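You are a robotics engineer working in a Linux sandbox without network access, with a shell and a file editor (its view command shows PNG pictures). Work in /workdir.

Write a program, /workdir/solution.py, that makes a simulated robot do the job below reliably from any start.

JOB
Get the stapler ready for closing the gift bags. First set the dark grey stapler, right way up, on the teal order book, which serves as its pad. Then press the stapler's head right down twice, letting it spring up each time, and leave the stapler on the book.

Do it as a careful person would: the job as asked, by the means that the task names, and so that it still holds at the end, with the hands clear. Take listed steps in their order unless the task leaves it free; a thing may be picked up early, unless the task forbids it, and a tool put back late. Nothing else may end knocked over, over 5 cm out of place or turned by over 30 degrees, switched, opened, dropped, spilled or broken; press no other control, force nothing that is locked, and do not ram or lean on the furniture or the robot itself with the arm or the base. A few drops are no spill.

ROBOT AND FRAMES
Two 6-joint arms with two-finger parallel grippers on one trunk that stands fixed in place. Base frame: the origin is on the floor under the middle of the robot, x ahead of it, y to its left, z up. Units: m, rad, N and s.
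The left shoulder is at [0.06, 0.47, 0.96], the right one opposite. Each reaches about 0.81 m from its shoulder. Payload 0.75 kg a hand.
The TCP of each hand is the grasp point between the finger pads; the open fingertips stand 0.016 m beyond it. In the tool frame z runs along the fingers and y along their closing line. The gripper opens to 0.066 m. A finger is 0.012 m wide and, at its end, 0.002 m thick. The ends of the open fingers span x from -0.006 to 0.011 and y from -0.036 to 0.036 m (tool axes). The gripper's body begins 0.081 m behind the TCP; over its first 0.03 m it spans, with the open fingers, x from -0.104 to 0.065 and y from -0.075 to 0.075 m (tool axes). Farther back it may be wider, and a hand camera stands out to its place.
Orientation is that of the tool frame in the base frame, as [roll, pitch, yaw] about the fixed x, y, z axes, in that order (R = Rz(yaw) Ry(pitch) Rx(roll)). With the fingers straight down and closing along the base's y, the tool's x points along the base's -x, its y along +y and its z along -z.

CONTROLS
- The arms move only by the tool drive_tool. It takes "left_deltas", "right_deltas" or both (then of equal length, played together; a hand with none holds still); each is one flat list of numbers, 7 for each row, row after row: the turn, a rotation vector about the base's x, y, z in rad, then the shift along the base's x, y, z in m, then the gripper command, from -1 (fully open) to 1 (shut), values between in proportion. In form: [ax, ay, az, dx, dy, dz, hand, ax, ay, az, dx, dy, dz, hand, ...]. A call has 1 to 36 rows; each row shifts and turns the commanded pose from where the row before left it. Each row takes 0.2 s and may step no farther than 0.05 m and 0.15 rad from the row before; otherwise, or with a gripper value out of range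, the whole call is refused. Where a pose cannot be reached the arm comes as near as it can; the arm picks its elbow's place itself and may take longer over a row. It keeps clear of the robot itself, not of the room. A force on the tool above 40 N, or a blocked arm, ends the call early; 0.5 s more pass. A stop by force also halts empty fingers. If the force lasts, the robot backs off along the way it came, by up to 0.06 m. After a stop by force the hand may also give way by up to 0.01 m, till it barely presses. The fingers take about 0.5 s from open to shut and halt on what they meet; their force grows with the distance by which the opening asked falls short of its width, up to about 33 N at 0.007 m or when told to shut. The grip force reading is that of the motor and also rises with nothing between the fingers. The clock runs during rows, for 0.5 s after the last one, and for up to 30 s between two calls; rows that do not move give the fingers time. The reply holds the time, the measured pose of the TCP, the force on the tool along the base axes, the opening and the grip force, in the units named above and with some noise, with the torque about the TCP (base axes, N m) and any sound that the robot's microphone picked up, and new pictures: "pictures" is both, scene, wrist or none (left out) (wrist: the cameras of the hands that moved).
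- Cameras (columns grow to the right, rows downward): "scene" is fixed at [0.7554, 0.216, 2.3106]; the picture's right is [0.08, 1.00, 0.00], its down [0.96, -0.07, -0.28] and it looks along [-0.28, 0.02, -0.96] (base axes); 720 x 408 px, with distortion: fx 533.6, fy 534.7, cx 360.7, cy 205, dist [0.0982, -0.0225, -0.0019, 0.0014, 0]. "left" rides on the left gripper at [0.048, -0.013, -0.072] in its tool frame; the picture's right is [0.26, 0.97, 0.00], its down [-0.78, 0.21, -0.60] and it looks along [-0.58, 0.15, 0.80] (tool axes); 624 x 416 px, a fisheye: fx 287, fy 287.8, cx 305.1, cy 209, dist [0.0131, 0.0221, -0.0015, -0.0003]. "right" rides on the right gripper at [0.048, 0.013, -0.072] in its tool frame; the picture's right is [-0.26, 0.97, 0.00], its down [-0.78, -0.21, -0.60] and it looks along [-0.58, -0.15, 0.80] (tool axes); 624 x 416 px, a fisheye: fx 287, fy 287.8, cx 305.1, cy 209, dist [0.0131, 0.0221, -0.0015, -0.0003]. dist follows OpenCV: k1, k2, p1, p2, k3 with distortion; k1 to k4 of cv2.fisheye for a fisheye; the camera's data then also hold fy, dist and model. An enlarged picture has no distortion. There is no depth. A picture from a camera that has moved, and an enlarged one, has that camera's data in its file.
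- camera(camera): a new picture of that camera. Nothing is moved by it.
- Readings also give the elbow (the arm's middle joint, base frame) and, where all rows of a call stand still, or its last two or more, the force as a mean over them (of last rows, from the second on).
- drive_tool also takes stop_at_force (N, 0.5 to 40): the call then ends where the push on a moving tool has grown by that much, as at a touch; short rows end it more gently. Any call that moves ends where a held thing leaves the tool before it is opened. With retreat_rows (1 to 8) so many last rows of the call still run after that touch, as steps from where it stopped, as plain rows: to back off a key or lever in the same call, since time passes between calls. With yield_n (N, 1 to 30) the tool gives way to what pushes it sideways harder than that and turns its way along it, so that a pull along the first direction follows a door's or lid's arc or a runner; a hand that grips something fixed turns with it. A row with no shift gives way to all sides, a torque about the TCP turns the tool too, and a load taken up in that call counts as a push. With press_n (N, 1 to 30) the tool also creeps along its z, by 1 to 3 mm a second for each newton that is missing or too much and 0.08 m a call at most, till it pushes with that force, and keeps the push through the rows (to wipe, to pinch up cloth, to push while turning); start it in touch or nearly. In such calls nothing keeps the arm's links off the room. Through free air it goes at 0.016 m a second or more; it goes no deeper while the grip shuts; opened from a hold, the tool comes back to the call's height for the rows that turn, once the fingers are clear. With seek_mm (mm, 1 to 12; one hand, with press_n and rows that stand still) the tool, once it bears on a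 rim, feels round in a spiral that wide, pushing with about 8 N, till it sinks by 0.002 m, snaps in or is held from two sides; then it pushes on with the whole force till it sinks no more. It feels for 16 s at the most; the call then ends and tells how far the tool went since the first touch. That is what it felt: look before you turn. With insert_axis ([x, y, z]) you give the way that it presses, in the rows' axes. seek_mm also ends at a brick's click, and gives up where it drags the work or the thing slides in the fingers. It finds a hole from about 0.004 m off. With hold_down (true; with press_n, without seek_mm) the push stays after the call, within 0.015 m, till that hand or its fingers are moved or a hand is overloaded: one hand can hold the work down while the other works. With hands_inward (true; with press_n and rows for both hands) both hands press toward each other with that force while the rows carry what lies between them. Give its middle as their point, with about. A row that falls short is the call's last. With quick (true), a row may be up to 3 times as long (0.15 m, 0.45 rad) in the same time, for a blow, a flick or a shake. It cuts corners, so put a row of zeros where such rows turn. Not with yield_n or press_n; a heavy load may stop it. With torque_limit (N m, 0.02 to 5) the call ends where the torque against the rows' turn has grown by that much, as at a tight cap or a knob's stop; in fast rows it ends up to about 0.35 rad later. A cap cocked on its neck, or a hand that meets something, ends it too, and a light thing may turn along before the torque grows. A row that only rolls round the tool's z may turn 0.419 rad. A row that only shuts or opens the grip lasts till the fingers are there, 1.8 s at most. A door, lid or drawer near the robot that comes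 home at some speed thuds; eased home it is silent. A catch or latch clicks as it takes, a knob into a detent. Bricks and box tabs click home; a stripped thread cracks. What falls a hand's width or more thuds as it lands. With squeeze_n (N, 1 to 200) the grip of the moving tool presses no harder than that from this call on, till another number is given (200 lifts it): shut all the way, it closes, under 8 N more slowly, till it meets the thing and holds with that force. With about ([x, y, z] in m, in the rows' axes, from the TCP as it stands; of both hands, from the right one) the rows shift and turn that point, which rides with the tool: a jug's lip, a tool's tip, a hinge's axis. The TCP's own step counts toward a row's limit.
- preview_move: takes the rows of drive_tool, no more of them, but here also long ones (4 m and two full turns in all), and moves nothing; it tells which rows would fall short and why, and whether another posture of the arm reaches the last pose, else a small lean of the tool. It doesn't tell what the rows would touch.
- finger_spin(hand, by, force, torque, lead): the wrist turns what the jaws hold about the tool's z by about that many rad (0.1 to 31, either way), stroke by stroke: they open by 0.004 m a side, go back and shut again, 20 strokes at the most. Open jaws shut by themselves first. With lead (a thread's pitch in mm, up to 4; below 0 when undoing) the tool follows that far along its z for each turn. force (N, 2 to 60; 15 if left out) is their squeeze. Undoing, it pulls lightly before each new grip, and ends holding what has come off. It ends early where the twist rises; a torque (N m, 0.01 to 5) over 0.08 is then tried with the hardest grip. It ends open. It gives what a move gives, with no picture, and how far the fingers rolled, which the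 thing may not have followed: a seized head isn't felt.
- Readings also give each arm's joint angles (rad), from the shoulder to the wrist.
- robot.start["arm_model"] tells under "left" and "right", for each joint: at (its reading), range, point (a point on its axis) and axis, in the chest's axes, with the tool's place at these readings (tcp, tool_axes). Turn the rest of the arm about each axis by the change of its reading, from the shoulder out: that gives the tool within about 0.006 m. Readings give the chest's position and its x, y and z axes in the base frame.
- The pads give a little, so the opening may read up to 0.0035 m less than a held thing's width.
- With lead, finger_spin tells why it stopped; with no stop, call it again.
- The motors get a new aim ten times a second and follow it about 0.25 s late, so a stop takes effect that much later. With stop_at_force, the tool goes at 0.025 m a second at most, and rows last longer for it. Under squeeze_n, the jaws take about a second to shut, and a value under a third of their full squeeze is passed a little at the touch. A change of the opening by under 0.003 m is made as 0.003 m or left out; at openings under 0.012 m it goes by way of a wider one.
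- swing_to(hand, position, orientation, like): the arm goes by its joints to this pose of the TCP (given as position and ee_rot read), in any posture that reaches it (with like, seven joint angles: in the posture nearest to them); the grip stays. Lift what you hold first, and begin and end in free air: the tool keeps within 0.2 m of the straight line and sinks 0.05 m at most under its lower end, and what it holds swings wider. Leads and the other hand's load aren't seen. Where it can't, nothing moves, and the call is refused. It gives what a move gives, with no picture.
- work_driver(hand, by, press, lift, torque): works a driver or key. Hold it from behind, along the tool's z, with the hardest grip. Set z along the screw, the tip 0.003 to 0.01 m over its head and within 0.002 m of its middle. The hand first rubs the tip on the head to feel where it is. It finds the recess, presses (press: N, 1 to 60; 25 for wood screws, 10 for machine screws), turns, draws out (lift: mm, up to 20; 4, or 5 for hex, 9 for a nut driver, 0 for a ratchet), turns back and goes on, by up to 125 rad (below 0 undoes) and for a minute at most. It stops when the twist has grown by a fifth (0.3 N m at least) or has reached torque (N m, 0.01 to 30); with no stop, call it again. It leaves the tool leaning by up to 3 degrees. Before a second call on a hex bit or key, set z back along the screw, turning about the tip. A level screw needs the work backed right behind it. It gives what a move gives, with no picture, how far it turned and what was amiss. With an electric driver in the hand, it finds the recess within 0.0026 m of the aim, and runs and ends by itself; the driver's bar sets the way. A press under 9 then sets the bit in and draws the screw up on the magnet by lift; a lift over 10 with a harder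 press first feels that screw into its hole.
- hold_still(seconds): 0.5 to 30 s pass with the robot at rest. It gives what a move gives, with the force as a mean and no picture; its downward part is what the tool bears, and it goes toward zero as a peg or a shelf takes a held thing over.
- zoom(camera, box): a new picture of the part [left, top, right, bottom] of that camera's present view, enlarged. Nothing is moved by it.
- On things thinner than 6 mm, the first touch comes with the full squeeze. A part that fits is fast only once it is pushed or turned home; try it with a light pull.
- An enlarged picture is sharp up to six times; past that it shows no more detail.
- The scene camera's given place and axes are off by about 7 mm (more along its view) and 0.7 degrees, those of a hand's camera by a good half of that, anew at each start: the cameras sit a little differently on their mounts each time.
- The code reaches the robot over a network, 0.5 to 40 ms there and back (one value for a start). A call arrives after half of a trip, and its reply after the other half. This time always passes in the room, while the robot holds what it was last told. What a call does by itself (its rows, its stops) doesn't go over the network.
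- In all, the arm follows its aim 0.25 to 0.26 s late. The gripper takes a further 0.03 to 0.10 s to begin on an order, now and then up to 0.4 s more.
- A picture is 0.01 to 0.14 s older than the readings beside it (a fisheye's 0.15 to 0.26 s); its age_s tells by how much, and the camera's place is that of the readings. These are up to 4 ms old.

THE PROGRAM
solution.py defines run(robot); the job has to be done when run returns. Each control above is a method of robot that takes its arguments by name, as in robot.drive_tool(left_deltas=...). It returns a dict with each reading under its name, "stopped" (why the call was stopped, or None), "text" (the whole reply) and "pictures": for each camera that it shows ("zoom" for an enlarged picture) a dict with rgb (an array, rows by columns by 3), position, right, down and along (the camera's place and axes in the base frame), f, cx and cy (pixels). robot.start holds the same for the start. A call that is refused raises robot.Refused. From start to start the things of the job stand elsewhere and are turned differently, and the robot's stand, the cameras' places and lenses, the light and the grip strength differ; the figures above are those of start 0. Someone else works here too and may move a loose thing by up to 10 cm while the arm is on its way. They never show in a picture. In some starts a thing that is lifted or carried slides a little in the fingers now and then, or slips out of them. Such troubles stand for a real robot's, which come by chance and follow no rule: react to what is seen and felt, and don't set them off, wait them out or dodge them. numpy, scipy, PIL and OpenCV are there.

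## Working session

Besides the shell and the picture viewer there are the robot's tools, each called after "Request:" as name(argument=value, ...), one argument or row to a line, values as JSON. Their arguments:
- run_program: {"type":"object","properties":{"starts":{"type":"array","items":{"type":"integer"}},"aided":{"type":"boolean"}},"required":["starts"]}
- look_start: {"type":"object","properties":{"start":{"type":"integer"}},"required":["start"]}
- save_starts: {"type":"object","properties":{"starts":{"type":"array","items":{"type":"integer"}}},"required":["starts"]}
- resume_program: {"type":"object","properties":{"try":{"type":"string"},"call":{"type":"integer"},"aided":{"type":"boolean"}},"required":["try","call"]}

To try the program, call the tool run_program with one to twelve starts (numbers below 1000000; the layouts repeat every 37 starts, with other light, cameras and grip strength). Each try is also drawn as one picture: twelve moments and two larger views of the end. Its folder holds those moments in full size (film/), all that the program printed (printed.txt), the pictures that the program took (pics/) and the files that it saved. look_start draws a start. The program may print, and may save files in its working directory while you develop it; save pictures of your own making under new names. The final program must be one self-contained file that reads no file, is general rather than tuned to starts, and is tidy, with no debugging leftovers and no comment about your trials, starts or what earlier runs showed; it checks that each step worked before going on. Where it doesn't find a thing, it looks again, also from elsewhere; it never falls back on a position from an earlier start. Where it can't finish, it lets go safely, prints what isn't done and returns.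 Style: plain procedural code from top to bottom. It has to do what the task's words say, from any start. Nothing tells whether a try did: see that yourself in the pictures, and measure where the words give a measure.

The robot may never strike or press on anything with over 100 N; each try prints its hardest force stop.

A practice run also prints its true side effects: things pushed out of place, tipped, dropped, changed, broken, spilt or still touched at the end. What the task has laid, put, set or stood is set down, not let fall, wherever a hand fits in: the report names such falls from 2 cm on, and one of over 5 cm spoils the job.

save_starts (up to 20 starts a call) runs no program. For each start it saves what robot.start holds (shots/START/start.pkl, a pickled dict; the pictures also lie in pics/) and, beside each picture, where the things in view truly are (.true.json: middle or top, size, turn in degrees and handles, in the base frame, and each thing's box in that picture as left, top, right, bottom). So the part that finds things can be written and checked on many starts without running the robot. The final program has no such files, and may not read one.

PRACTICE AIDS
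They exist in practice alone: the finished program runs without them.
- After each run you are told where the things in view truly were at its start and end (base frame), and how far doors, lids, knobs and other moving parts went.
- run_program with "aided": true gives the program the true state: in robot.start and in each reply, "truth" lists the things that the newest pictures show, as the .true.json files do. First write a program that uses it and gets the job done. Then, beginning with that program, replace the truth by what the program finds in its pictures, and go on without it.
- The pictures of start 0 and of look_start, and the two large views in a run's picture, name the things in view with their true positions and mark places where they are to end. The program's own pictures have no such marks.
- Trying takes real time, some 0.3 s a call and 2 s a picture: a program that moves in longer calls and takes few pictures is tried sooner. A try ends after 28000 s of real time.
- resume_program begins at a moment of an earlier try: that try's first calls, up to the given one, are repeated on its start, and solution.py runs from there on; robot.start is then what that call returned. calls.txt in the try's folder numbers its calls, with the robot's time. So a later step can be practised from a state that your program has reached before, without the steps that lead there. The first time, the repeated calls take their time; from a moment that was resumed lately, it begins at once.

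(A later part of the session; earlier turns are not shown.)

```bash
cd /workdir; ls; ls runs; wc -l dev/src.py; cat dev/src.py
```

```text
dev
pics
runs
shots
solution.py
start0
003_start0
004_start34
005_start34
006_start1
006_start13
006_start16
006_start17
006_start22
006_start27
006_start31
006_start33
006_start4
006_start6
007_start33
851 dev/src.py
"""Set the stapler on the order book, press its head right down twice, and leave it there.

The scene camera says roughly where things are. The hand camera, by fitting the outlines of
known shapes, says where the hand truly is relative to them. A hand pose is the vector
(x, y, z, heading, lean, roll); the pose of a thing is a 4x4 matrix.
"""
import itertools

import cv2
import numpy as np
from scipy.optimize import least_squares
from scipy.spatial import ConvexHull
from scipy.spatial.transform import Rotation
import pickle  #DBG

HANDS = ("left", "right")
OPEN, SHUT = -1.0, 1.0
COUNTER = 0.92                        # height of the counter top
BOOK_HALF = np.array([0.095, 0.051])  # half length and half width of the book
BOOK_THICK = 0.009
FOOT = np.array([(x, y, 0.0) for x in (-0.075, 0.075) for y in (-0.019, 0.019)])
HINGE = np.array([-0.06, 0.0, 0.019])  # in the stapler's frame: x towards its nose, z up
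THUMB_SPOT = np.array([0.056, 0.0, 0.054])
HEAD_TRAVEL = np.radians(8.0)
FINGERTIP = np.array([0.004, 0.0, 0.016])  # end of the shut fingers, in the tool frame
WRIST = 0.2                           # from the wrist's centre to the TCP
EASY_STRETCH, FULL_STRETCH = 0.578, 0.6  # from the shoulder to the wrist's centre
CARRY_HEIGHT = 0.026                  # of the stapler's foot over the counter
FINGERS_DOWN = np.diag([-1.0, 1.0, -1.0])


# ---------------------------------------------------------------- geometry

def wrap(angle):
    return (angle + np.pi) % (2 * np.pi) - np.pi


def unit(v):
    return v / np.linalg.norm(v, axis=-1, keepdims=True)


def frame(position=(0, 0, 0), rotation=np.eye(3)):
    pose = np.eye(4)
    pose[:3, :3], pose[:3, 3] = rotation, position
    return pose


def turned(rotvec, about=np.zeros(3)):
    rotation = Rotation.from_rotvec(rotvec).as_matrix()
    return frame(about - rotation @ about, rotation)


def level(x, y, z, heading):
    return frame((x, y, z)) @ turned((0, 0, heading))


def apply(pose, points):
    return points @ pose[:3, :3].T + pose[:3, 3]


def heading_of(pose):
    return np.arctan2(pose[1, 0], pose[0, 0])


def tool_frame(q):
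    return frame(q[:3], Rotation.from_euler("ZXY", [q[3], q[5], -q[4]]).as_matrix() @ FINGERS_DOWN)


def tool_vector(pose, near_heading):
    heading, roll, lean = Rotation.from_matrix(pose[:3, :3] @ FINGERS_DOWN).as_euler("ZXY")
    return np.array([*pose[:3, 3], near_heading + wrap(heading - near_heading), -lean, roll])


# ---------------------------------------------------------------- shapes

def solid(points):
    """A convex body: its corners, its face planes, and for each edge its faces and ends."""
    points = np.array(points, float)
    hull = ConvexHull(points)
    edges = np.array([(f, g, *np.intersect1d(hull.simplices[f], hull.simplices[g]))
                      for f in range(len(hull.simplices)) for g in hull.neighbors[f] if g > f])
    return {"points": points, "planes": hull.equations, "faces": edges[:, :2], "ends": edges[:, 2:]}


def box(xs, ys, zs):
    return list(itertools.product(xs, ys, zs))


def stapler_shape(pressed=0.0):
    """The dark parts give the outline; the shiny parts may have any colour."""
    head = [(x, side * (half - inset), z)
            for x, low, top, half in ((-0.070, 0.0196, 0.0307, 0.0142), (-0.035, 0.0238, 0.0384, 0.0142),
                                      (0.056, 0.0346, 0.0541, 0.0142), (0.068, 0.0360, 0.0513, 0.0142),
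                                      (0.0723, 0.0365, 0.0474, 0.0119))
            for inset, z in ((0, low), (0, top - 0.005), (0.0015, top - 0.0015), (0.005, top))
            for side in (-1, 1)]
    magazine = [(x, y, z + 0.14 * (x - HINGE[0]))
                for x, y, z in box((-0.06, 0.067), (-0.012, 0.012), (0.010, 0.020))]
    base = box((-0.075, 0.075), (-0.017, 0.017), (0, 0.003)) + box((-0.073, 0.073), (-0.019, 0.019), (0, 0.003))
    down = turned((0, pressed, 0), HINGE)
    return {"dark": [solid(base), solid(apply(down, np.array(head)))],
            "shiny": [solid(box((-0.073, -0.042), (-0.0185, -0.0145), (0.004, 0.035))),
                      solid(box((-0.073, -0.042), (0.0145, 0.0185), (0.004, 0.035))),
                      solid(box((0.048, 0.070), (-0.011, 0.011), (0.003, 0.007))),
                      solid(apply(down, np.array(magazine)))],
            "middle": 0.025}


def book_shape():
    x, y = BOOK_HALF
    return {"dark": [solid(box((-x, x), (-y, y), (-0.001, 0)))], "shiny": [], "middle": 0.0}


def finger_shape(width):
    """In the tool frame: the wedges at the fingers' ends, and the bulkier roots behind them."""
    end = [(-0.001, 0, 0.016), (0.0088, 0, 0.016), (-0.001, 0.0022, 0.016), (0.0088, 0.0022, 0.016)]
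    waist = [(-0.0152, 0.004, -0.024), (0.0167, 0.004, -0.024), (-0.0152, 0.02, -0.024), (0.0167, 0.02, -0.024)]
    root = waist + box((-0.032, 0.026), (0.008, 0.045), (-0.07,))
    knuckle = box((0.0, 0.026), (0.004, 0.045), (-0.028, -0.06))
    pair = [[solid([(x, side * (width / 2 + y), z) for x, y, z in part]) for side in (-1, 1)]
            for part in (end + waist, root, knuckle)]
    return {"dark": pair[0], "shiny": pair[1] + pair[2]}


def covers(bodies, eye, points, grow=0.0):
    """Whether the line of sight from the eye through each point meets one of the bodies."""
    met = np.zeros(points.shape[:-1], bool)
    for body in bodies:
        gap = body["planes"][:, :3] @ eye + body["planes"][:, 3] - grow
        rate = (points - eye) @ body["planes"][:, :3].T + 1e-12
        met |= np.where(rate < 0, -gap / rate, 0).max(-1) < np.where(rate > 0, -gap / rate, np.inf).min(-1)
    return met


def outline(body, eye):
    """Points on a body's outline, and edge directions such that sight x direction points outward."""
    front = body["planes"][:, :3] @ eye + body["planes"][:, 3] > 0
    ends = body["ends"][front[body["faces"][:, 0]] != front[body["faces"][:, 1]]]
    first, along = body["points"][ends[:, 0]], np.diff(body["points"][ends], axis=1)[:, 0]
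    counts = np.maximum(1, np.round(np.linalg.norm(along, axis=1) / 0.0015)).astype(int)
    along = np.repeat(along, counts, axis=0)
    share = np.concatenate([(np.arange(n) + 0.5) / n for n in counts])
    points = np.repeat(first, counts, axis=0) + along * share[:, None]
    outward = np.sum(np.cross(points - eye, along) * (points - body["points"].mean(0)), axis=1)
    return points, along * np.sign(outward)[:, None]


# ---------------------------------------------------------------- pictures

def camera_frame(picture):
    axes = np.column_stack([picture["right"], picture["down"], picture["along"]])
    return frame(picture["position"], Rotation.from_matrix(axes).as_matrix())


def project(picture, points):
    """Pixels of points that are given in the camera's frame."""
    x, y, z = np.moveaxis(points, -1, 0)
    k = picture.get("dist")
    if picture.get("model") == "fisheye":
        r = np.hypot(x, y) + 1e-12
        a = np.minimum(np.arctan2(r, z), 1.6)
        scale = a * (1 + k[0] * a ** 2 + k[1] * a ** 4 + k[2] * a ** 6 + k[3] * a ** 8) / r
        u, v = x * scale, y * scale
    else:
        u, v = x / np.maximum(z, 1e-3), y / np.maximum(z, 1e-3)
        if k is not None:
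            r = np.minimum(u * u + v * v, 1.0)
            scale = 1 + k[0] * r + k[1] * r ** 2 + k[4] * r ** 3
            u, v = (u * scale + 2 * k[2] * u * v + k[3] * (r + 2 * u * u),
                    v * scale + 2 * k[3] * u * v + k[2] * (r + 2 * v * v))
    return np.stack([picture["cx"] + picture["f"] * u,
                     picture["cy"] + picture.get("fy", picture["f"]) * v], axis=-1)


def sample(view, image, points):
    """The image's values at a 2D array of camera-frame points; NaN where nothing is seen."""
    pixels = project(view["picture"], points).astype(np.float32)
    return cv2.remap(view[image], pixels[..., 0], pixels[..., 1], cv2.INTER_LINEAR,
                     borderMode=cv2.BORDER_CONSTANT, borderValue=np.nan)


def make_view(picture):
    """Images, balanced on the white counter, in which "grey" or "teal" things are low."""
    rgb = cv2.GaussianBlur(picture["rgb"].astype(np.float32), (0, 0), 0.7)
    least = rgb.min(axis=2)
    low, high = np.percentile(least, [85, 96])
    rgb /= np.maximum(np.median(rgb[(least >= low) & (least <= high)], axis=0), 1.0)
    red, green, blue = np.moveaxis(rgb, 2, 0)
    light = rgb.mean(axis=2)
    teal = (np.minimum(green, 1.2 * blue) - red - 2 * np.maximum(blue - 1.2 * green, 0)) / (light + 0.1)
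    view = {"picture": picture, "camera": camera_frame(picture),
            "grey": np.minimum(light + 2 * np.maximum(np.abs(green - red) / (light + 0.1) - 0.06, 0), 0.9),
            "teal": 0.9 - 2.4 * np.clip(teal, 0, 0.25),
            "bare": np.where(np.abs(green - red) + np.abs(green - blue) < 0.16, light, 0).astype(np.float32)}
    if picture.get("model") == "fisheye":
        rows, columns = np.indices(light.shape)
        rim = np.hypot(columns - light.shape[1] / 2, rows - light.shape[0] / 2) > 0.5 * light.shape[1]
        view["grey"][rim] = view["teal"][rim] = np.nan
    return view


def hide(view, shape, pose, images, margin):
    """Blank out what a shape at this pose covers."""
    to_camera = np.linalg.inv(view["camera"]) @ pose
    eye = np.linalg.inv(to_camera)[:3, 3]
    mask = np.zeros(view["grey"].shape, np.uint8)
    for body in shape["dark"] + shape["shiny"]:
        pixels = project(view["picture"], apply(to_camera, outline(body, eye)[0]))
        cv2.fillConvexPoly(mask, cv2.convexHull(pixels.round().astype(np.int32)), 1)
    mask = cv2.dilate(mask, cv2.getStructuringElement(cv2.MORPH_ELLIPSE, (2 * margin + 1,) * 2))
    for image in images:
        view[image] = np.where(mask > 0, np.nan, view[image]).astype(np.float32)


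def floor_grid(centre, half, cell):
    steps = np.arange(-round(half / cell), round(half / cell) + 1) * cell
    x, y = np.meshgrid(steps, steps, indexing="ij")
    return np.stack([x, y, np.zeros_like(x)], axis=-1) + centre


def search(view, image, shape, guess, span, turns, cell=0.003, count=1):
    """The best poses within span of the guess, by matching the silhouette in a view from above."""
    centre = apply(guess, np.array([0, 0, shape["middle"]]))
    half = round(0.13 / cell) * cell
    ground = floor_grid(centre, half + round(span / cell) * cell, cell)
    seen = sample(view, image, apply(np.linalg.inv(view["camera"]), ground))
    likeness = np.nan_to_num(np.clip((0.62 - seen) / 0.25, -1, 1))
    patch = floor_grid(centre, half, cell)
    poses, scores = [], []
    for turn in turns:
        pose = guess @ turned((0, 0, turn))
        eye, points = (apply(np.linalg.inv(pose), p) for p in (view["camera"][:3, 3], patch))
        inside, shiny = covers(shape["dark"], eye, points), covers(shape["shiny"], eye, points)
        near = cv2.dilate((inside | shiny).astype(np.uint8), np.ones((3, 3)), iterations=round(0.012 / cell))
        ring = (near > 0) & ~inside & ~shiny
        template = inside / max(inside.sum(), 1) - ring / max(ring.sum(), 1)
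        poses.append(pose)
        scores.append(cv2.matchTemplate(likeness, template.astype(np.float32), cv2.TM_CCORR))
    scores, found, gap = np.array(scores), [], round(0.05 / cell)
    for _ in range(count):
        k, i, j = np.unravel_index(scores.argmax(), scores.shape)
        shift = (np.array([i, j]) - scores.shape[1] // 2) * cell
        found.append(frame((*shift, 0)) @ poses[k])
        scores[:, max(0, i - gap):i + gap, max(0, j - gap):j + gap] = -np.inf
    return found


def find_edges(view, image, shape, pose, reach):
    """For each visible outline point, the nearby line of sight where the image steps up outward."""
    to_camera = np.linalg.inv(view["camera"]) @ pose
    eye = np.linalg.inv(to_camera)[:3, 3]
    parts = []
    for index, body in enumerate(shape["dark"]):
        points, along = outline(body, eye)
        others = [other for other in shape["dark"] + shape["shiny"] if other is not body]
        free = ~covers(others, eye, points, 0.0007)
        parts.append((points[free], along[free], np.full(free.sum(), index)))
    points, along, part = (np.concatenate(column) for column in zip(*parts))
    sight = unit(apply(to_camera, points))
    outward = unit(np.cross(sight, along @ to_camera[:3, :3].T)) / view["picture"]["f"]
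    offsets = np.arange(-reach - 2, reach + 2.1, 0.5)
    profile = sample(view, image, sight[:, None] + outward[:, None] * offsets[:, None])
    step, offsets = np.nan_to_num(profile[:, 6:] - profile[:, :-6]), offsets[3:-3]
    best = np.argmax((step * np.exp(-0.5 * (offsets / reach) ** 2))[:, 1:-1], axis=1) + 1
    before, peak, after = (step[np.arange(len(best)), best + d] for d in (-1, 0, 1))
    offset = offsets[best] + 0.25 * np.clip((before - after) / np.minimum(before - 2 * peak + after, -1e-6), -2, 2)
    middle = profile.shape[1] // 2
    seen = np.isfinite(profile[:, middle - 5:middle + 6]).all(axis=1)
    return {"points": points[seen], "along": along[seen], "part": part[seen], "offset": offset[seen],
            "sharp": peak[seen] > 0.08, "rays": unit(sight + outward * offset[:, None])[seen]}


def misses(view, pose, points, along, rays):
    """By how many pixels the lines of sight pass the edges of a shape at this pose."""
    to_camera = np.linalg.inv(view["camera"]) @ pose
    normals = unit(np.cross(apply(to_camera, points), along @ to_camera[:3, :3].T))
    return np.sum(normals * rays, axis=1) * view["picture"]["f"]


def fit(view, image, shape, guess, pivot, spread, reaches=(18, 12, 8, 5, 3)):
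    """Shift and turn a shape about the pivot, within about spread, till its outline fits.

    Returns the pose, the share of the visible outline that is confirmed, and its number of points.
    """
    def posed(x):
        change = x * spread
        return frame(change[:3]) @ turned(change[3:], pivot) @ guess

    def errors(x, edges, noise):
        return np.concatenate([misses(view, posed(x), *edges) / noise, x])

    def loss(squares):
        robust = np.array([np.log1p(squares), 1 / (1 + squares), -1 / (1 + squares) ** 2])
        robust[:, -6:] = [squares[-6:], np.ones(6), np.zeros(6)]
        return robust

    x = np.zeros(6)
    for reach in reaches:
        found = find_edges(view, image, shape, posed(x), reach)
        edges = [found[key][found["sharp"]] for key in ("points", "along", "rays")]
        x = least_squares(errors, x, args=(edges, 0.5 + reach / 2.5), loss=loss, max_nfev=15).x
    found = find_edges(view, image, shape, posed(x), 4)
    confirmed = found["sharp"] & (np.abs(found["offset"]) < 2)
    return posed(x), confirmed.sum() / max(len(confirmed), 1), confirmed.sum()


# ---------------------------------------------------------------- moving the arms

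def reading(rig, hand):
    reply = rig["reply"]
< truncated lines 333-582 >
...ge(-0.2, 0.2, 0.0125)
                      for heading in np.radians(np.arange(0, 360, 15))])
    along = np.column_stack([np.cos(spots[:, 3]), np.sin(spots[:, 3])])
    spine = spots[:, None, :2] + along[:, None] * np.linspace(-0.06, 0.06, 5)[:, None]
    index = np.round((spine - ground[0, 0, :2]) / cell).astype(int)
    return spots[room[index[..., 0], index[..., 1]].min(axis=1) > 0.036]


# ---------------------------------------------------------------- planning

def grasp_pose(spots, grasp):
    """Hand poses that hold the head of staplers at spots (x, y, z, heading).

    A grasp is (turn, lean, back): the hand's heading against the stapler's, its lean, and how far
    behind the stapler's middle, as the hand sees it, the fingers close.
    """
    turn, lean, back = grasp
    heading = spots[..., 3] + turn
    height = 0.034 - 0.13 * back * np.cos(turn)
    return np.stack([spots[..., 0] - back * np.cos(heading), spots[..., 1] - back * np.sin(heading),
                     spots[..., 2] + height, heading, lean + 0 * heading, 0 * heading], axis=-1)


def effort(rig, hand, spots, grasp, most_roll):
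    """How awkward it is for a hand to hold the stapler in this way just over each spot."""
    q = grasp_pose(spots, grasp) + np.array([0, 0, 0.02, 0, 0, 0])
    twist = np.abs(wrap(q[..., 3] - bearing(rig, hand, q)))
    costs = []
    for roll in np.linspace(-most_roll, most_roll, 9):
        length = stretch(rig, hand, q + np.array([0, 0, 0, 0, 0, roll]))
        costs.append(4 * abs(roll) + 10 * np.maximum(length - 0.55, 0) + 60 * np.maximum(length - EASY_STRETCH, 0))
    return np.min(costs, axis=0) + 10 * np.maximum(twist - 1.9, 0)


def plan_carry(rig, stapler, book, view):
    """The next carry as (hand, grasp, spot, onto_book).

    Where no hand reaches both the stapler and the book with ease, the stapler goes first to a free
    spot on the counter from which it can be taken on.
    """
    start = np.array([*stapler[:3, 3], heading_of(stapler)])
    skews = np.array([0, -0.17, 0.17] * 2)
    goals = np.array([(*book[:3, 3], heading_of(book) + skew + np.pi * (i > 2)) for i, skew in enumerate(skews)])
    ways = [(hand, (turn, lean, back)) for hand in HANDS for turn in (0, np.pi)
            for lean in np.radians([0, 10, 20, 28, 35]) for back in (0, 0.012, 0.024)]
    hold = np.array([0.8 * lean ** 2 + 20 * back for _, (_, lean, back) in ways])
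    pick = hold + [effort(rig, hand, start, grasp, 0.5) for hand, grasp in ways]
    place = np.array([effort(rig, hand, goals, grasp, 0.0) + 2 * np.abs(skews) for hand, grasp in ways])
    direct = pick[:, None] + place
    way, goal = np.unravel_index(direct.argmin(), direct.shape)
    spots = free_spots(view, stapler)
    print("  plan direct %.2f" % direct.min(), ways[way], len(spots))  #DBG
    if len(spots):
        there = np.array([effort(rig, hand, spots, grasp, 0.0) for hand, grasp in ways])
        onward = (there + (hold + place.min(axis=1))[:, None]).min(axis=0)
        length = np.linalg.norm(spots[:, :2] - start[:2], axis=1) + 0.1 * np.abs(wrap(spots[:, 3] - start[3]))
        relay = pick[:, None] + there + onward + length + 0.7
        print("  plan relay %.2f" % relay.min(), ways[relay.min(1).argmin()], spots[relay.min(0).argmin()])  #DBG
        if relay.min() < direct.min():
            way, spot = np.unravel_index(relay.argmin(), relay.shape)
            return *ways[way], spots[spot], False
    return *ways[way], goals[goal], True


# ---------------------------------------------------------------- picking up and setting down

def holding(rig, hand):
    return 0.015 < rig["reply"][hand + "_grip_width"] < 0.045


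def pick_up(rig, hand, grasp, stapler):
    """Close in on the stapler under the hand camera and grip it. Returns its pose, or None."""
    turn, lean, back = grasp
    leans = np.arange(lean, np.radians(40), 0.02)

    def approach(standoff, behind, above):
        q = grasp_pose(np.array([*stapler[:3, 3], heading_of(stapler)]), (turn, lean, back))
        q[3] = facing(rig, hand, q, q[3])
        q[:3] += [-behind * np.cos(q[3]), -behind * np.sin(q[3]), above]
        return tilted_to_reach(rig, hand, q, leans, 0.6, standoff, EASY_STRETCH + 0.006)

    travel(rig, hand, approach(0.085, 0.03, 0.015))
    seen = first_sight(rig, hand, stapler)
    if seen is None:
        return None
    turn += heading_of(seen) - heading_of(stapler)
    stapler = seen
    for stage in ((0.055, 0.012, 0.005), (0.027, 0, 0), (0, 0, 0)):
        settle(rig, hand, approach(*stage), tolerance=0.004, tries=3)
        if not still_there(rig, hand, stapler):
            return None
    if np.abs(approach(0, 0, 0) - where(rig, hand))[:3].max() > 0.004:
        settle(rig, hand, approach(0, 0, 0))
        if not still_there(rig, hand, stapler):
            return None
    print("  grasp err", np.round((where(rig, hand) - approach(0, 0, 0)) * [1e3, 1e3, 1e3, 57, 57, 57], 1), np.round(np.degrees(where(rig, hand)[3:])))  #DBG
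    set_grip(rig, hand, SHUT)
    if not holding(rig, hand):
        set_grip(rig, hand, OPEN)
        return None
    return stapler


def see_held(rig, hand, view, held):
    """The stapler's pose in the tool frame as the picture shows it; the old one if it doesn't."""
    tool = tool_frame(where(rig, hand))
    spread = np.array([0.003, 0.003, 0.004, 0.06, 0.06, 0.06])
    seen, share, count = fit(view, "grey", stapler_shape(), tool @ held, tool[:3, 3], spread, (24, 18, 12, 8, 5, 3))
    dbg_fit(rig, "held", tool @ held, (seen, share, count), stapler_shape())  #DBG
    return np.linalg.inv(tool) @ seen if share > 0.7 and count > 40 else held


def holding_pose(rig, hand, held, goal, height):
    """The hand pose that has the held stapler level over the goal, its foot at the given height."""
    tool = frame((0, 0, height - goal[2, 3])) @ goal @ np.linalg.inv(held)
    q = tool_vector(tool, bearing(rig, hand, goal[:3, 3]))
    q[4] = np.clip(q[4], -0.3, 0.75)
    return tilted_to_reach(rig, hand, q, [], 0.2, limit=FULL_STRETCH - 0.008)


def carry(rig, hand, target):
    """Go to the target in short legs, which keeps the height true. False if the load is lost."""
    start = where(rig, hand)
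    change = target - start
    legs = int(np.ceil(max(np.linalg.norm(change[:3]) / 0.05, abs(change[3]) / 0.35)))
    for leg in range(1, legs + 1):
        settle(rig, hand, start + change * leg / legs, tolerance=0.005, tries=3 if leg == legs else 1)
        if not holding(rig, hand):
            return False
    return True


def lower(rig, hand, target):
    """Sink at the target until the hand stops following, that is, until the stapler stands."""
    heights = [where(rig, hand)[2]]
    for _ in range(20):
        command = rig["command"][hand].copy()
        command[:2] += np.clip(0.5 * (target - where(rig, hand))[:2], -0.002, 0.002)
        command[2] -= 0.005
        drive(rig, hand, command)
        heights.append(where(rig, hand)[2])
        lag = reading(rig, hand)[2] - rig["command"][hand][2]
        print("    lower h %.1f lag %.1f" % (1e3 * (heights[-1] - target[2]), 1e3 * lag), rig["reply"][hand + "_contact_force"])  #DBG
        stalled = len(heights) > 3 and heights[-3] - heights[-1] < 0.003
        if not holding(rig, hand) or (stalled and lag > 0.010) or lag > 0.02:
            return


def move_stapler(rig, stapler, book, view):
    """One carry: onto the book, or to a spot from which the book can be reached."""
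    hand, grasp, spot, onto_book = plan_carry(rig, stapler, book, view)
    stapler = pick_up(rig, hand, grasp, stapler)
    if stapler is None:
        print("The stapler was not where it had been seen; looking again.")
        return
    held = np.linalg.inv(tool_frame(where(rig, hand))) @ stapler
    held[1, 3] -= apply(held, np.array([0, 0, 0.034]))[1]
    goal, height = level(*spot), COUNTER + CARRY_HEIGHT
    lifted = where(rig, hand) + np.array([0, 0, max(height - stapler[2, 3], 0.015), 0, 0, 0])
    settle(rig, hand, lifted, tolerance=0.005)
    if holding(rig, hand):
        held = see_held(rig, hand, hand_view(rig, hand), held)
    if holding(rig, hand) and carry(rig, hand, holding_pose(rig, hand, held, goal, height)):
        view = hand_view(rig, hand)
        held = see_held(rig, hand, view, held)
        if onto_book:
            hide(view, stapler_shape(), tool_frame(where(rig, hand)) @ held, ["teal"], 6)
            spread = np.array([0.015, 0.015, 0.004, 0.02, 0.02, 0.06])
            seen, share, count = locate(view, "teal", book_shape(), book, where(rig, hand)[:3], spread, 0.04)
            dbg_fit(rig, "book", book, (seen, share, count), book_shape())  #DBG
        carry(rig, hand, holding_pose(rig, hand, held, goal, height))
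        lower(rig, hand, holding_pose(rig, hand, held, goal, goal[2, 3]))
        hand_view(rig, hand)  #DBG
    if not holding(rig, hand):
        print("The stapler slipped from the fingers; looking for it.")
    command = rig["command"][hand].copy()
    command[2] = reading(rig, hand)[2]
    drive(rig, hand, command)
    set_grip(rig, hand, OPEN)


# ---------------------------------------------------------------- pressing

def thumb_pose(rig, hand, stapler, standoff, behind, above):
    """The hand pose with the fingertips over the front of the head and the camera before the nose."""
    spot = apply(stapler, THUMB_SPOT + [behind, 0, above])
    outward = bearing(rig, hand, spot)
    heading = outward + np.clip(wrap(heading_of(stapler) + np.pi - outward), -2.4, 2.4)
    q = tilted_to_reach(rig, hand, np.array([*spot, heading, 0, 0]), np.arange(-0.6, 0.7, 0.03), 0.6,
                        standoff + FINGERTIP[2], EASY_STRETCH - 0.005)
    q[:3] -= FINGERTIP[0] * tool_frame(q)[:3, 0]
    return q


def push_down(rig, hand, stapler):
    start = where(rig, hand)
    top = rig["command"][hand].copy()
    for i in range(16):
        command = rig["command"][hand].copy()
        command[:2] += np.clip(0.7 * (start - where(rig, hand))[:2], -0.003, 0.003)
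        command[2] -= 0.007
        went = drive(rig, hand, command)
        force = rig["reply"][hand + "_contact_force"]
        hand_view(rig, hand)  #DBG
        print("    push", np.round((where(rig, hand) - start) * [1e3, 1e3, 1e3, 57, 57, 57], 1), force, dbg_truth(rig))  #DBG
        if not went or np.linalg.norm(force) > 34:
            break
    drive(rig, hand, top + np.array([0, 0, 0.012, 0, 0, 0]), step=0.012)
    return True


def press_head(rig, stapler, wanted):
    """Press the head up to the wanted number of times. Returns how many presses were confirmed."""
    spot = apply(stapler, THUMB_SPOT)
    hand = min(HANDS, key=lambda h: np.linalg.norm(spot - rig["shoulder"][h]))
    travel(rig, hand, thumb_pose(rig, hand, stapler, 0.055, 0.02, 0.01))
    seen = first_sight(rig, hand, stapler)
    if seen is None:
        return 0
    if seen is not stapler:
        stapler = seen
        travel(rig, hand, thumb_pose(rig, hand, stapler, 0.055, 0.02, 0.01))
        if first_sight(rig, hand, stapler) is not stapler:
            return 0
    done = 0
    while done < wanted:
        rig["grip"][hand] = OPEN
        settle(rig, hand, thumb_pose(rig, hand, stapler, 0.0, 0, 0.025), tolerance=0.004)
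        if not still_there(rig, hand, stapler):
            break
        set_grip(rig, hand, SHUT)
        settle(rig, hand, thumb_pose(rig, hand, stapler, 0.0, 0, 0.012), tolerance=0.002)
        if not still_there(rig, hand, stapler):
            break
        settle(rig, hand, thumb_pose(rig, hand, stapler, 0.0, 0, 0.006), tolerance=0.002)
        print("  press pose", hand, np.round(np.degrees(where(rig, hand)[3:])), stretch(rig, hand, reading(rig, hand)))  #DBG
        done += push_down(rig, hand, stapler)
    return done


# ---------------------------------------------------------------- the job

def run(robot):
    start = robot.start
    rig = {"robot": robot, "reply": start,
           "shoulder": {h: np.add(start["chest position"], start["arm_model"][h]["point"][1]) for h in HANDS},
           "command": {h: np.zeros(6) for h in HANDS}, "grip": dict.fromkeys(HANDS, OPEN),
           "bias": {h: np.zeros(6) for h in HANDS}, "mount": {}, "mount_share": dict.fromkeys(HANDS, -1.0)}
    for hand in HANDS:
        rig["command"][hand] = reading(rig, hand)
        find_mount(rig, hand, start["pictures"][hand])
    presses, unseen = 0, 0
    for _ in range(6):
        stapler, book, view = survey(rig, 0.06 * min(unseen, 3))
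        if stapler is None:
            unseen += 1
            continue
        margin = book_margin(book, apply(stapler, FOOT))
        print("survey margin %.1f" % (1e3 * margin), dbg_truth(rig), rig["reply"]["time"])  #DBG
        if margin < (0.003 if presses < 2 else -0.005):
            move_stapler(rig, stapler, book, view)
        elif presses < 2:
            presses += press_head(rig, stapler, 2 - presses)
        else:
            print("Done: the stapler stands on the book and its head was pressed twice.")
            return
    for hand in HANDS:
        park(rig, hand)
    print("Not done.")
#DBG_REST
def dbg_truth(rig):
    T={t['name']:t for t in rig.get('truth') or []}
    s,h,b=T.get('dark grey stapler'),T.get('stapler head'),T.get('teal order book')
    return '%s %s %s'%(s and (s['centre'],s['yaw'],s['tilt'],s['foot_top_z'][0]),h and h['now'],b and (b['centre'][:2],b['yaw'])) if T else ''
def dbg_keep(rig,tag,reply,view):
    rig['truth']=reply.get('truth'); rig['n']=rig.get('n',0)+1; rig['view']=view
    d=dict(tag=tag,picture=view['picture'],camera=view['camera'],truth=rig['truth'],reply={k:v for k,v in rig['reply'].items() if k!='pictures'})
    if tag in HANDS: d.update(where=where(rig,tag),bias=rig['bias'][tag].copy(),mount=rig['mount'][tag])
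    rig['rec']=d
    pickle.dump(d,open('v%03d.pkl'%rig['n'],'wb'))
def dbg_fit(rig,tag,guess,res,shape,other=None):
    seen,share,count=res; E=np.linalg.inv(guess)@seen; view=rig['view']
    print('  v%03d %-10s'%(rig['n'],tag),' '.join('%5.1f'%x for x in [*E[:3,3]*1000,*np.degrees(Rotation.from_matrix(E[:3,:3]).as_rotvec())]),'sh %.2f n %d'%(share,count),'' if other is None else 'o %.2f'%other,dbg_truth(rig) if tag in('held','book') else '')
    rig['rec'].setdefault('fits',[]).append((tag,guess,seen,share,count)); pickle.dump(rig['rec'],open('v%03d.pkl'%rig['n'],'wb'))
def dbg_move(rig,hand):
    r=rig['reply']; extra=[l for l in r['text'].split('\n') if not l.startswith(('left_','right_','chest','time')) and 'joints allow' not in l]
    if extra or r['stopped']: print('  !!',r['time'],extra,r['stopped'])
    open('moves.txt','a').write('%s %s cmd %s err %s F %s w %s str %.3f\n'%(r['time'],hand,np.round(rig['command'][hand],3),np.round((reading(rig,hand)-rig['command'][hand])*[1e3,1e3,1e3,57,57,57],1),r[hand+'_contact_force'],r[hand+'_grip_width'],stretch(rig,hand,reading(rig,hand))))
_print=print
def print(*a):
    open('log.txt','a').write(' '.join(map(str,a))+'\n')
    if not str(a[0]).startswith((' ','survey')): _print(*a)
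```

```bash
cd /workdir; ls runs/007_start33 | head -50; cat runs/007_start33/log.txt | head -150
```

```text
calls.txt
film
film.png
log.txt
moves.txt
pics
printed.txt
solution.py
v001.pkl
v002.pkl
v003.pkl
v004.pkl
v005.pkl
v006.pkl
v007.pkl
v008.pkl
v009.pkl
v010.pkl
v011.pkl
v012.pkl
v013.pkl
v014.pkl
v015.pkl
v016.pkl
v017.pkl
v018.pkl
v019.pkl
v020.pkl
v021.pkl
v022.pkl
v023.pkl
v024.pkl
v025.pkl
v026.pkl
v027.pkl
v028.pkl
v029.pkl
v030.pkl
v031.pkl
v032.pkl
v033.pkl
v034.pkl
v035.pkl
v036.pkl
v037.pkl
v038.pkl
v039.pkl
v040.pkl
v041.pkl
v042.pkl
  v002 scene teal  -0.8   0.6   5.1   1.6  -0.3   5.7 sh 1.00 n 392 o 1.00 
  v003 scene grey   6.4   0.3   2.9   0.3  -0.3 -174.9 sh 1.00 n 182 o 0.94 
survey margin -170.3 ([0.386, 0.16, 0.937], 55.0, 0, 0.92) -0.0 ([0.402, -0.009], -95.0) 6.2
  plan direct 0.34 ('left', (0, np.float64(0.6108652381980153), 0)) 2122
  plan relay 1.05 ('left', (0, np.float64(0.0), 0)) [0.38       0.1625     0.92       5.75958653]
  v004 first        8.6   2.3   4.0   2.6  -1.4  -1.9 sh 1.00 n 215 o 0.75 
  v005 again        1.2  -2.6   4.6  -0.0  -0.3  -0.3 sh 1.00 n 194  
  v006 again        0.4  -1.3  -6.6  -0.1   0.7  -0.2 sh 1.00 n 194  
  v007 again        3.2  -0.3  -0.9   0.4   0.1  -0.2 sh 0.87 n 159  
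  grasp err [-3.6  2.1  0.8  0.2  0.6 -0.4] [-35.  36.  -0.]
  v008 held         0.8  -4.0   6.6  -3.3  -9.9   0.5 sh 0.91 n 82  ([0.389, 0.157, 0.96], 51.0, 16, 0.922) -0.0 ([0.402, -0.009], -95.0)
  v009 held        -0.7   0.7  -3.6  -4.1  -3.7  -2.6 sh 0.99 n 115  ([0.407, -0.012, 0.951], 81.0, 3, 0.929) -0.0 ([0.402, -0.009], -95.0)
  v009 book        -8.2   0.9  -0.0   0.0  -0.6   1.0 sh 1.00 n 45  ([0.407, -0.012, 0.951], 81.0, 3, 0.929) -0.0 ([0.402, -0.009], -95.0)
    lower h 10.4 lag -5.8 [7.9, -14.5, 7.3]
    lower h 8.5 lag -2.7 [12.7, -27.1, 14.5]
    lower h 8.0 lag 1.8 [12.3, -24.8, 17.6]
    lower h 7.1 lag 5.9 [11.7, -25.3, 18.6]
    lower h 7.2 lag 11.0 [11.7, -24.8, 19.7]
  v012 scene teal  -0.9   0.6   4.4   1.1  -0.2   5.7 sh 1.00 n 392 o 1.00 
  v013 scene grey  -2.3   6.0   7.4   0.8   0.5  -4.9 sh 0.99 n 236 o 0.97 
survey margin 14.5 ([0.407, -0.014, 0.946], 85.0, 0, 0.929) -0.0 ([0.402, -0.009], -95.0) 39.0
  v014 first       -1.1  -4.5  -1.1  -2.1   2.1   0.3 sh 0.98 n 217 o 0.87 
  v015 again       -1.0  -2.5  -3.7  -1.3  -0.0  -0.5 sh 0.96 n 171  
  v016 again        0.9  -1.8  -0.6   0.0   0.6  -0.4 sh 1.00 n 45  
  press pose right [175. -21. -17.] 0.5688203686206309
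    push [ 1.5  1.2 -2.5 -0.  -0.4 -0.4] [4.7, 3.5, 16.2] ([0.408, -0.013, 0.946], 85.0, 0, 0.929) 1.1 ([0.402, -0.009], -95.0)
    push [ 2.3  1.1 -5.9  0.1 -1.  -0.7] [10.6, 10.2, 20.3] ([0.408, -0.013, 0.946], 85.0, 0, 0.929) 2.8 ([0.402, -0.009], -95.0)
    push [ 2.6  0.4 -7.   0.2 -1.5 -1.4] [11.6, 11.2, 22.7] ([0.408, -0.013, 0.946], 85.0, 0, 0.929) 3.3 ([0.402, -0.009], -95.0)
    push [ 3.   0.3 -9.1  0.2 -2.  -2. ] [13.8, 12.4, 24.8] ([0.408, -0.013, 0.946], 85.0, 0, 0.929) 4.2 ([0.402, -0.009], -95.0)
    push [  3.1   0.2 -11.1   0.2  -2.5  -2.4] [15.1, 12.7, 27.2] ([0.408, -0.013, 0.946], 85.0, 0, 0.929) 5.2 ([0.402, -0.009], -95.0)
    push [  2.9  -0.5 -12.4   0.3  -3.1  -3. ] [18.6, 16.1, 28.6] ([0.408, -0.013, 0.946], 85.0, 0, 0.929) 5.8 ([0.402, -0.009], -95.0)
  v023 again        2.8 -13.5   1.0  -1.2  -0.4   2.7 sh 0.31 n 49  
  v025 scene teal   0.7  -4.7   4.5  -0.7   0.5  -4.3 sh 0.85 n 333 o 0.85 
  v026 scene grey   3.4  -4.2   5.9  -0.7  -0.3 176.7 sh 0.97 n 232 o 0.86 
survey margin -9.6 ([0.407, -0.039, 0.946], 76.0, 0, 0.929) -0.0 ([0.402, -0.009], -95.0) 74.0
  plan direct 0.34 ('right', (0, np.float64(0.6108652381980153), 0)) 3246
  plan relay 1.32 ('right', (0, np.float64(0.4886921905584123), 0)) [ 0.4175     -0.0625      0.92        6.02138592]
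  v027 first        3.1  -7.8  -7.7  -0.5   0.8  -0.4 sh 0.98 n 194 o 0.95 
  v028 again       -2.7  -1.2   2.1   0.0  -0.1  -0.1 sh 0.93 n 177  
  v029 again       -2.0  -0.8  -2.7  -1.0   0.1  -0.2 sh 0.94 n 189  
  v030 again        2.4  -1.5  -0.6  -0.7   0.1  -0.5 sh 0.87 n 159  
  v031 again       -1.7   1.0   6.3   0.8   0.2   0.6 sh 0.85 n 154  
  grasp err [ 2.5 -0.6 -6.  -0.5  0.4 -1. ] [-14.  35.  -1.]
  v032 held        -1.4   0.0  -0.9  -0.2   0.5  -0.9 sh 0.72 n 72  ([0.407, -0.038, 0.963], 76.0, 0, 0.945) -0.0 ([0.402, -0.009], -95.0)
  v033 held        -1.9   3.4  -9.9  -0.1   1.0  -3.1 sh 0.40 n 35  ([0.405, -0.013, 0.949], 85.0, 1, 0.93) -0.0 ([0.402, -0.009], -95.0)
  v033 book       -38.6 -47.0   0.0   0.0   0.0  -4.0 sh 0.00 n 0  ([0.405, -0.013, 0.949], 85.0, 1, 0.93) -0.0 ([0.402, -0.009], -95.0)
    lower h 18.8 lag 6.2 [0.6, -1.0, 5.5]
    lower h 18.1 lag 10.5 [6.8, 15.8, 13.4]
    lower h 18.0 lag 15.4 [7.1, 16.8, 15.2]
  v036 scene teal  -0.8   0.6   4.5   1.2  -0.2   5.7 sh 1.00 n 392 o 1.00 
  v037 scene grey  -1.2   3.3   6.9   1.0   0.7  -3.4 sh 0.99 n 232 o 0.98 
survey margin 17.6 ([0.404, -0.009, 0.946], 86.0, 0, 0.929) -0.0 ([0.402, -0.009], -95.0) 104.7
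  v038 first       -0.9  -4.5  -1.4  -2.1   2.1   0.1 sh 0.91 n 199 o 0.88 
  v039 again        2.5  -0.7  -9.1  -0.9  -0.7  -0.9 sh 0.90 n 171  
  v040 again       -1.1  -1.2   4.7  -0.6   1.1  -0.4 sh 1.00 n 43  
  press pose right [176. -21. -19.] 0.5681433190434814
    push [ 0.6  0.  -2.1  0.1 -0.4 -0.3] [10.5, 14.5, 17.0] ([0.407, -0.01, 0.946], 85.0, 0, 0.929) 1.7 ([0.402, -0.009], -95.0)
    push [ 1.1 -0.6 -4.   0.2 -0.8 -0.6] [9.5, 11.0, 19.5] ([0.407, -0.01, 0.946], 85.0, 0, 0.929) 2.6 ([0.402, -0.009], -95.0)
    push [ 1.5 -0.6 -5.7  0.3 -1.2 -1.2] [9.9, 9.5, 21.4] ([0.407, -0.01, 0.946], 85.0, 0, 0.929) 3.3 ([0.402, -0.009], -95.0)
    push [ 2.  -0.6 -7.7  0.3 -1.6 -1.5] [8.2, 8.4, 24.0] ([0.407, -0.01, 0.946], 85.0, 0, 0.929) 4.2 ([0.402, -0.009], -95.0)
    push [ 2.4 -0.7 -9.6  0.4 -2.  -1.9] [8.5, 8.2, 26.2] ([0.407, -0.01, 0.946], 85.0, 0, 0.929) 5.2 ([0.402, -0.009], -95.0)
    push [  3.5   0.  -12.3   0.4  -2.4  -2.3] [9.1, 7.8, 30.3] ([0.407, -0.009, 0.946], 85.0, 0, 0.929) 6.4 ([0.402, -0.009], -95.0)
    push [  3.8   0.2 -14.1   0.4  -2.9  -2.8] [12.5, 10.3, 31.5] ([0.407, -0.009, 0.946], 85.0, 0, 0.929) 7.2 ([0.402, -0.009], -95.0)
  v049 scene teal  -0.9   0.5   4.4   1.1  -0.2   5.7 sh 1.00 n 392 o 1.00 
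  v050 scene grey  -1.2   3.6   7.2   1.0   0.6  -5.3 sh 1.00 n 237 o 0.98 
survey margin 17.4 ([0.404, -0.012, 0.946], 84.0, 0, 0.929) -0.0 ([0.402, -0.009], -95.0) 137.4
Done: the stapler stands on the book and its head was pressed twice.
```

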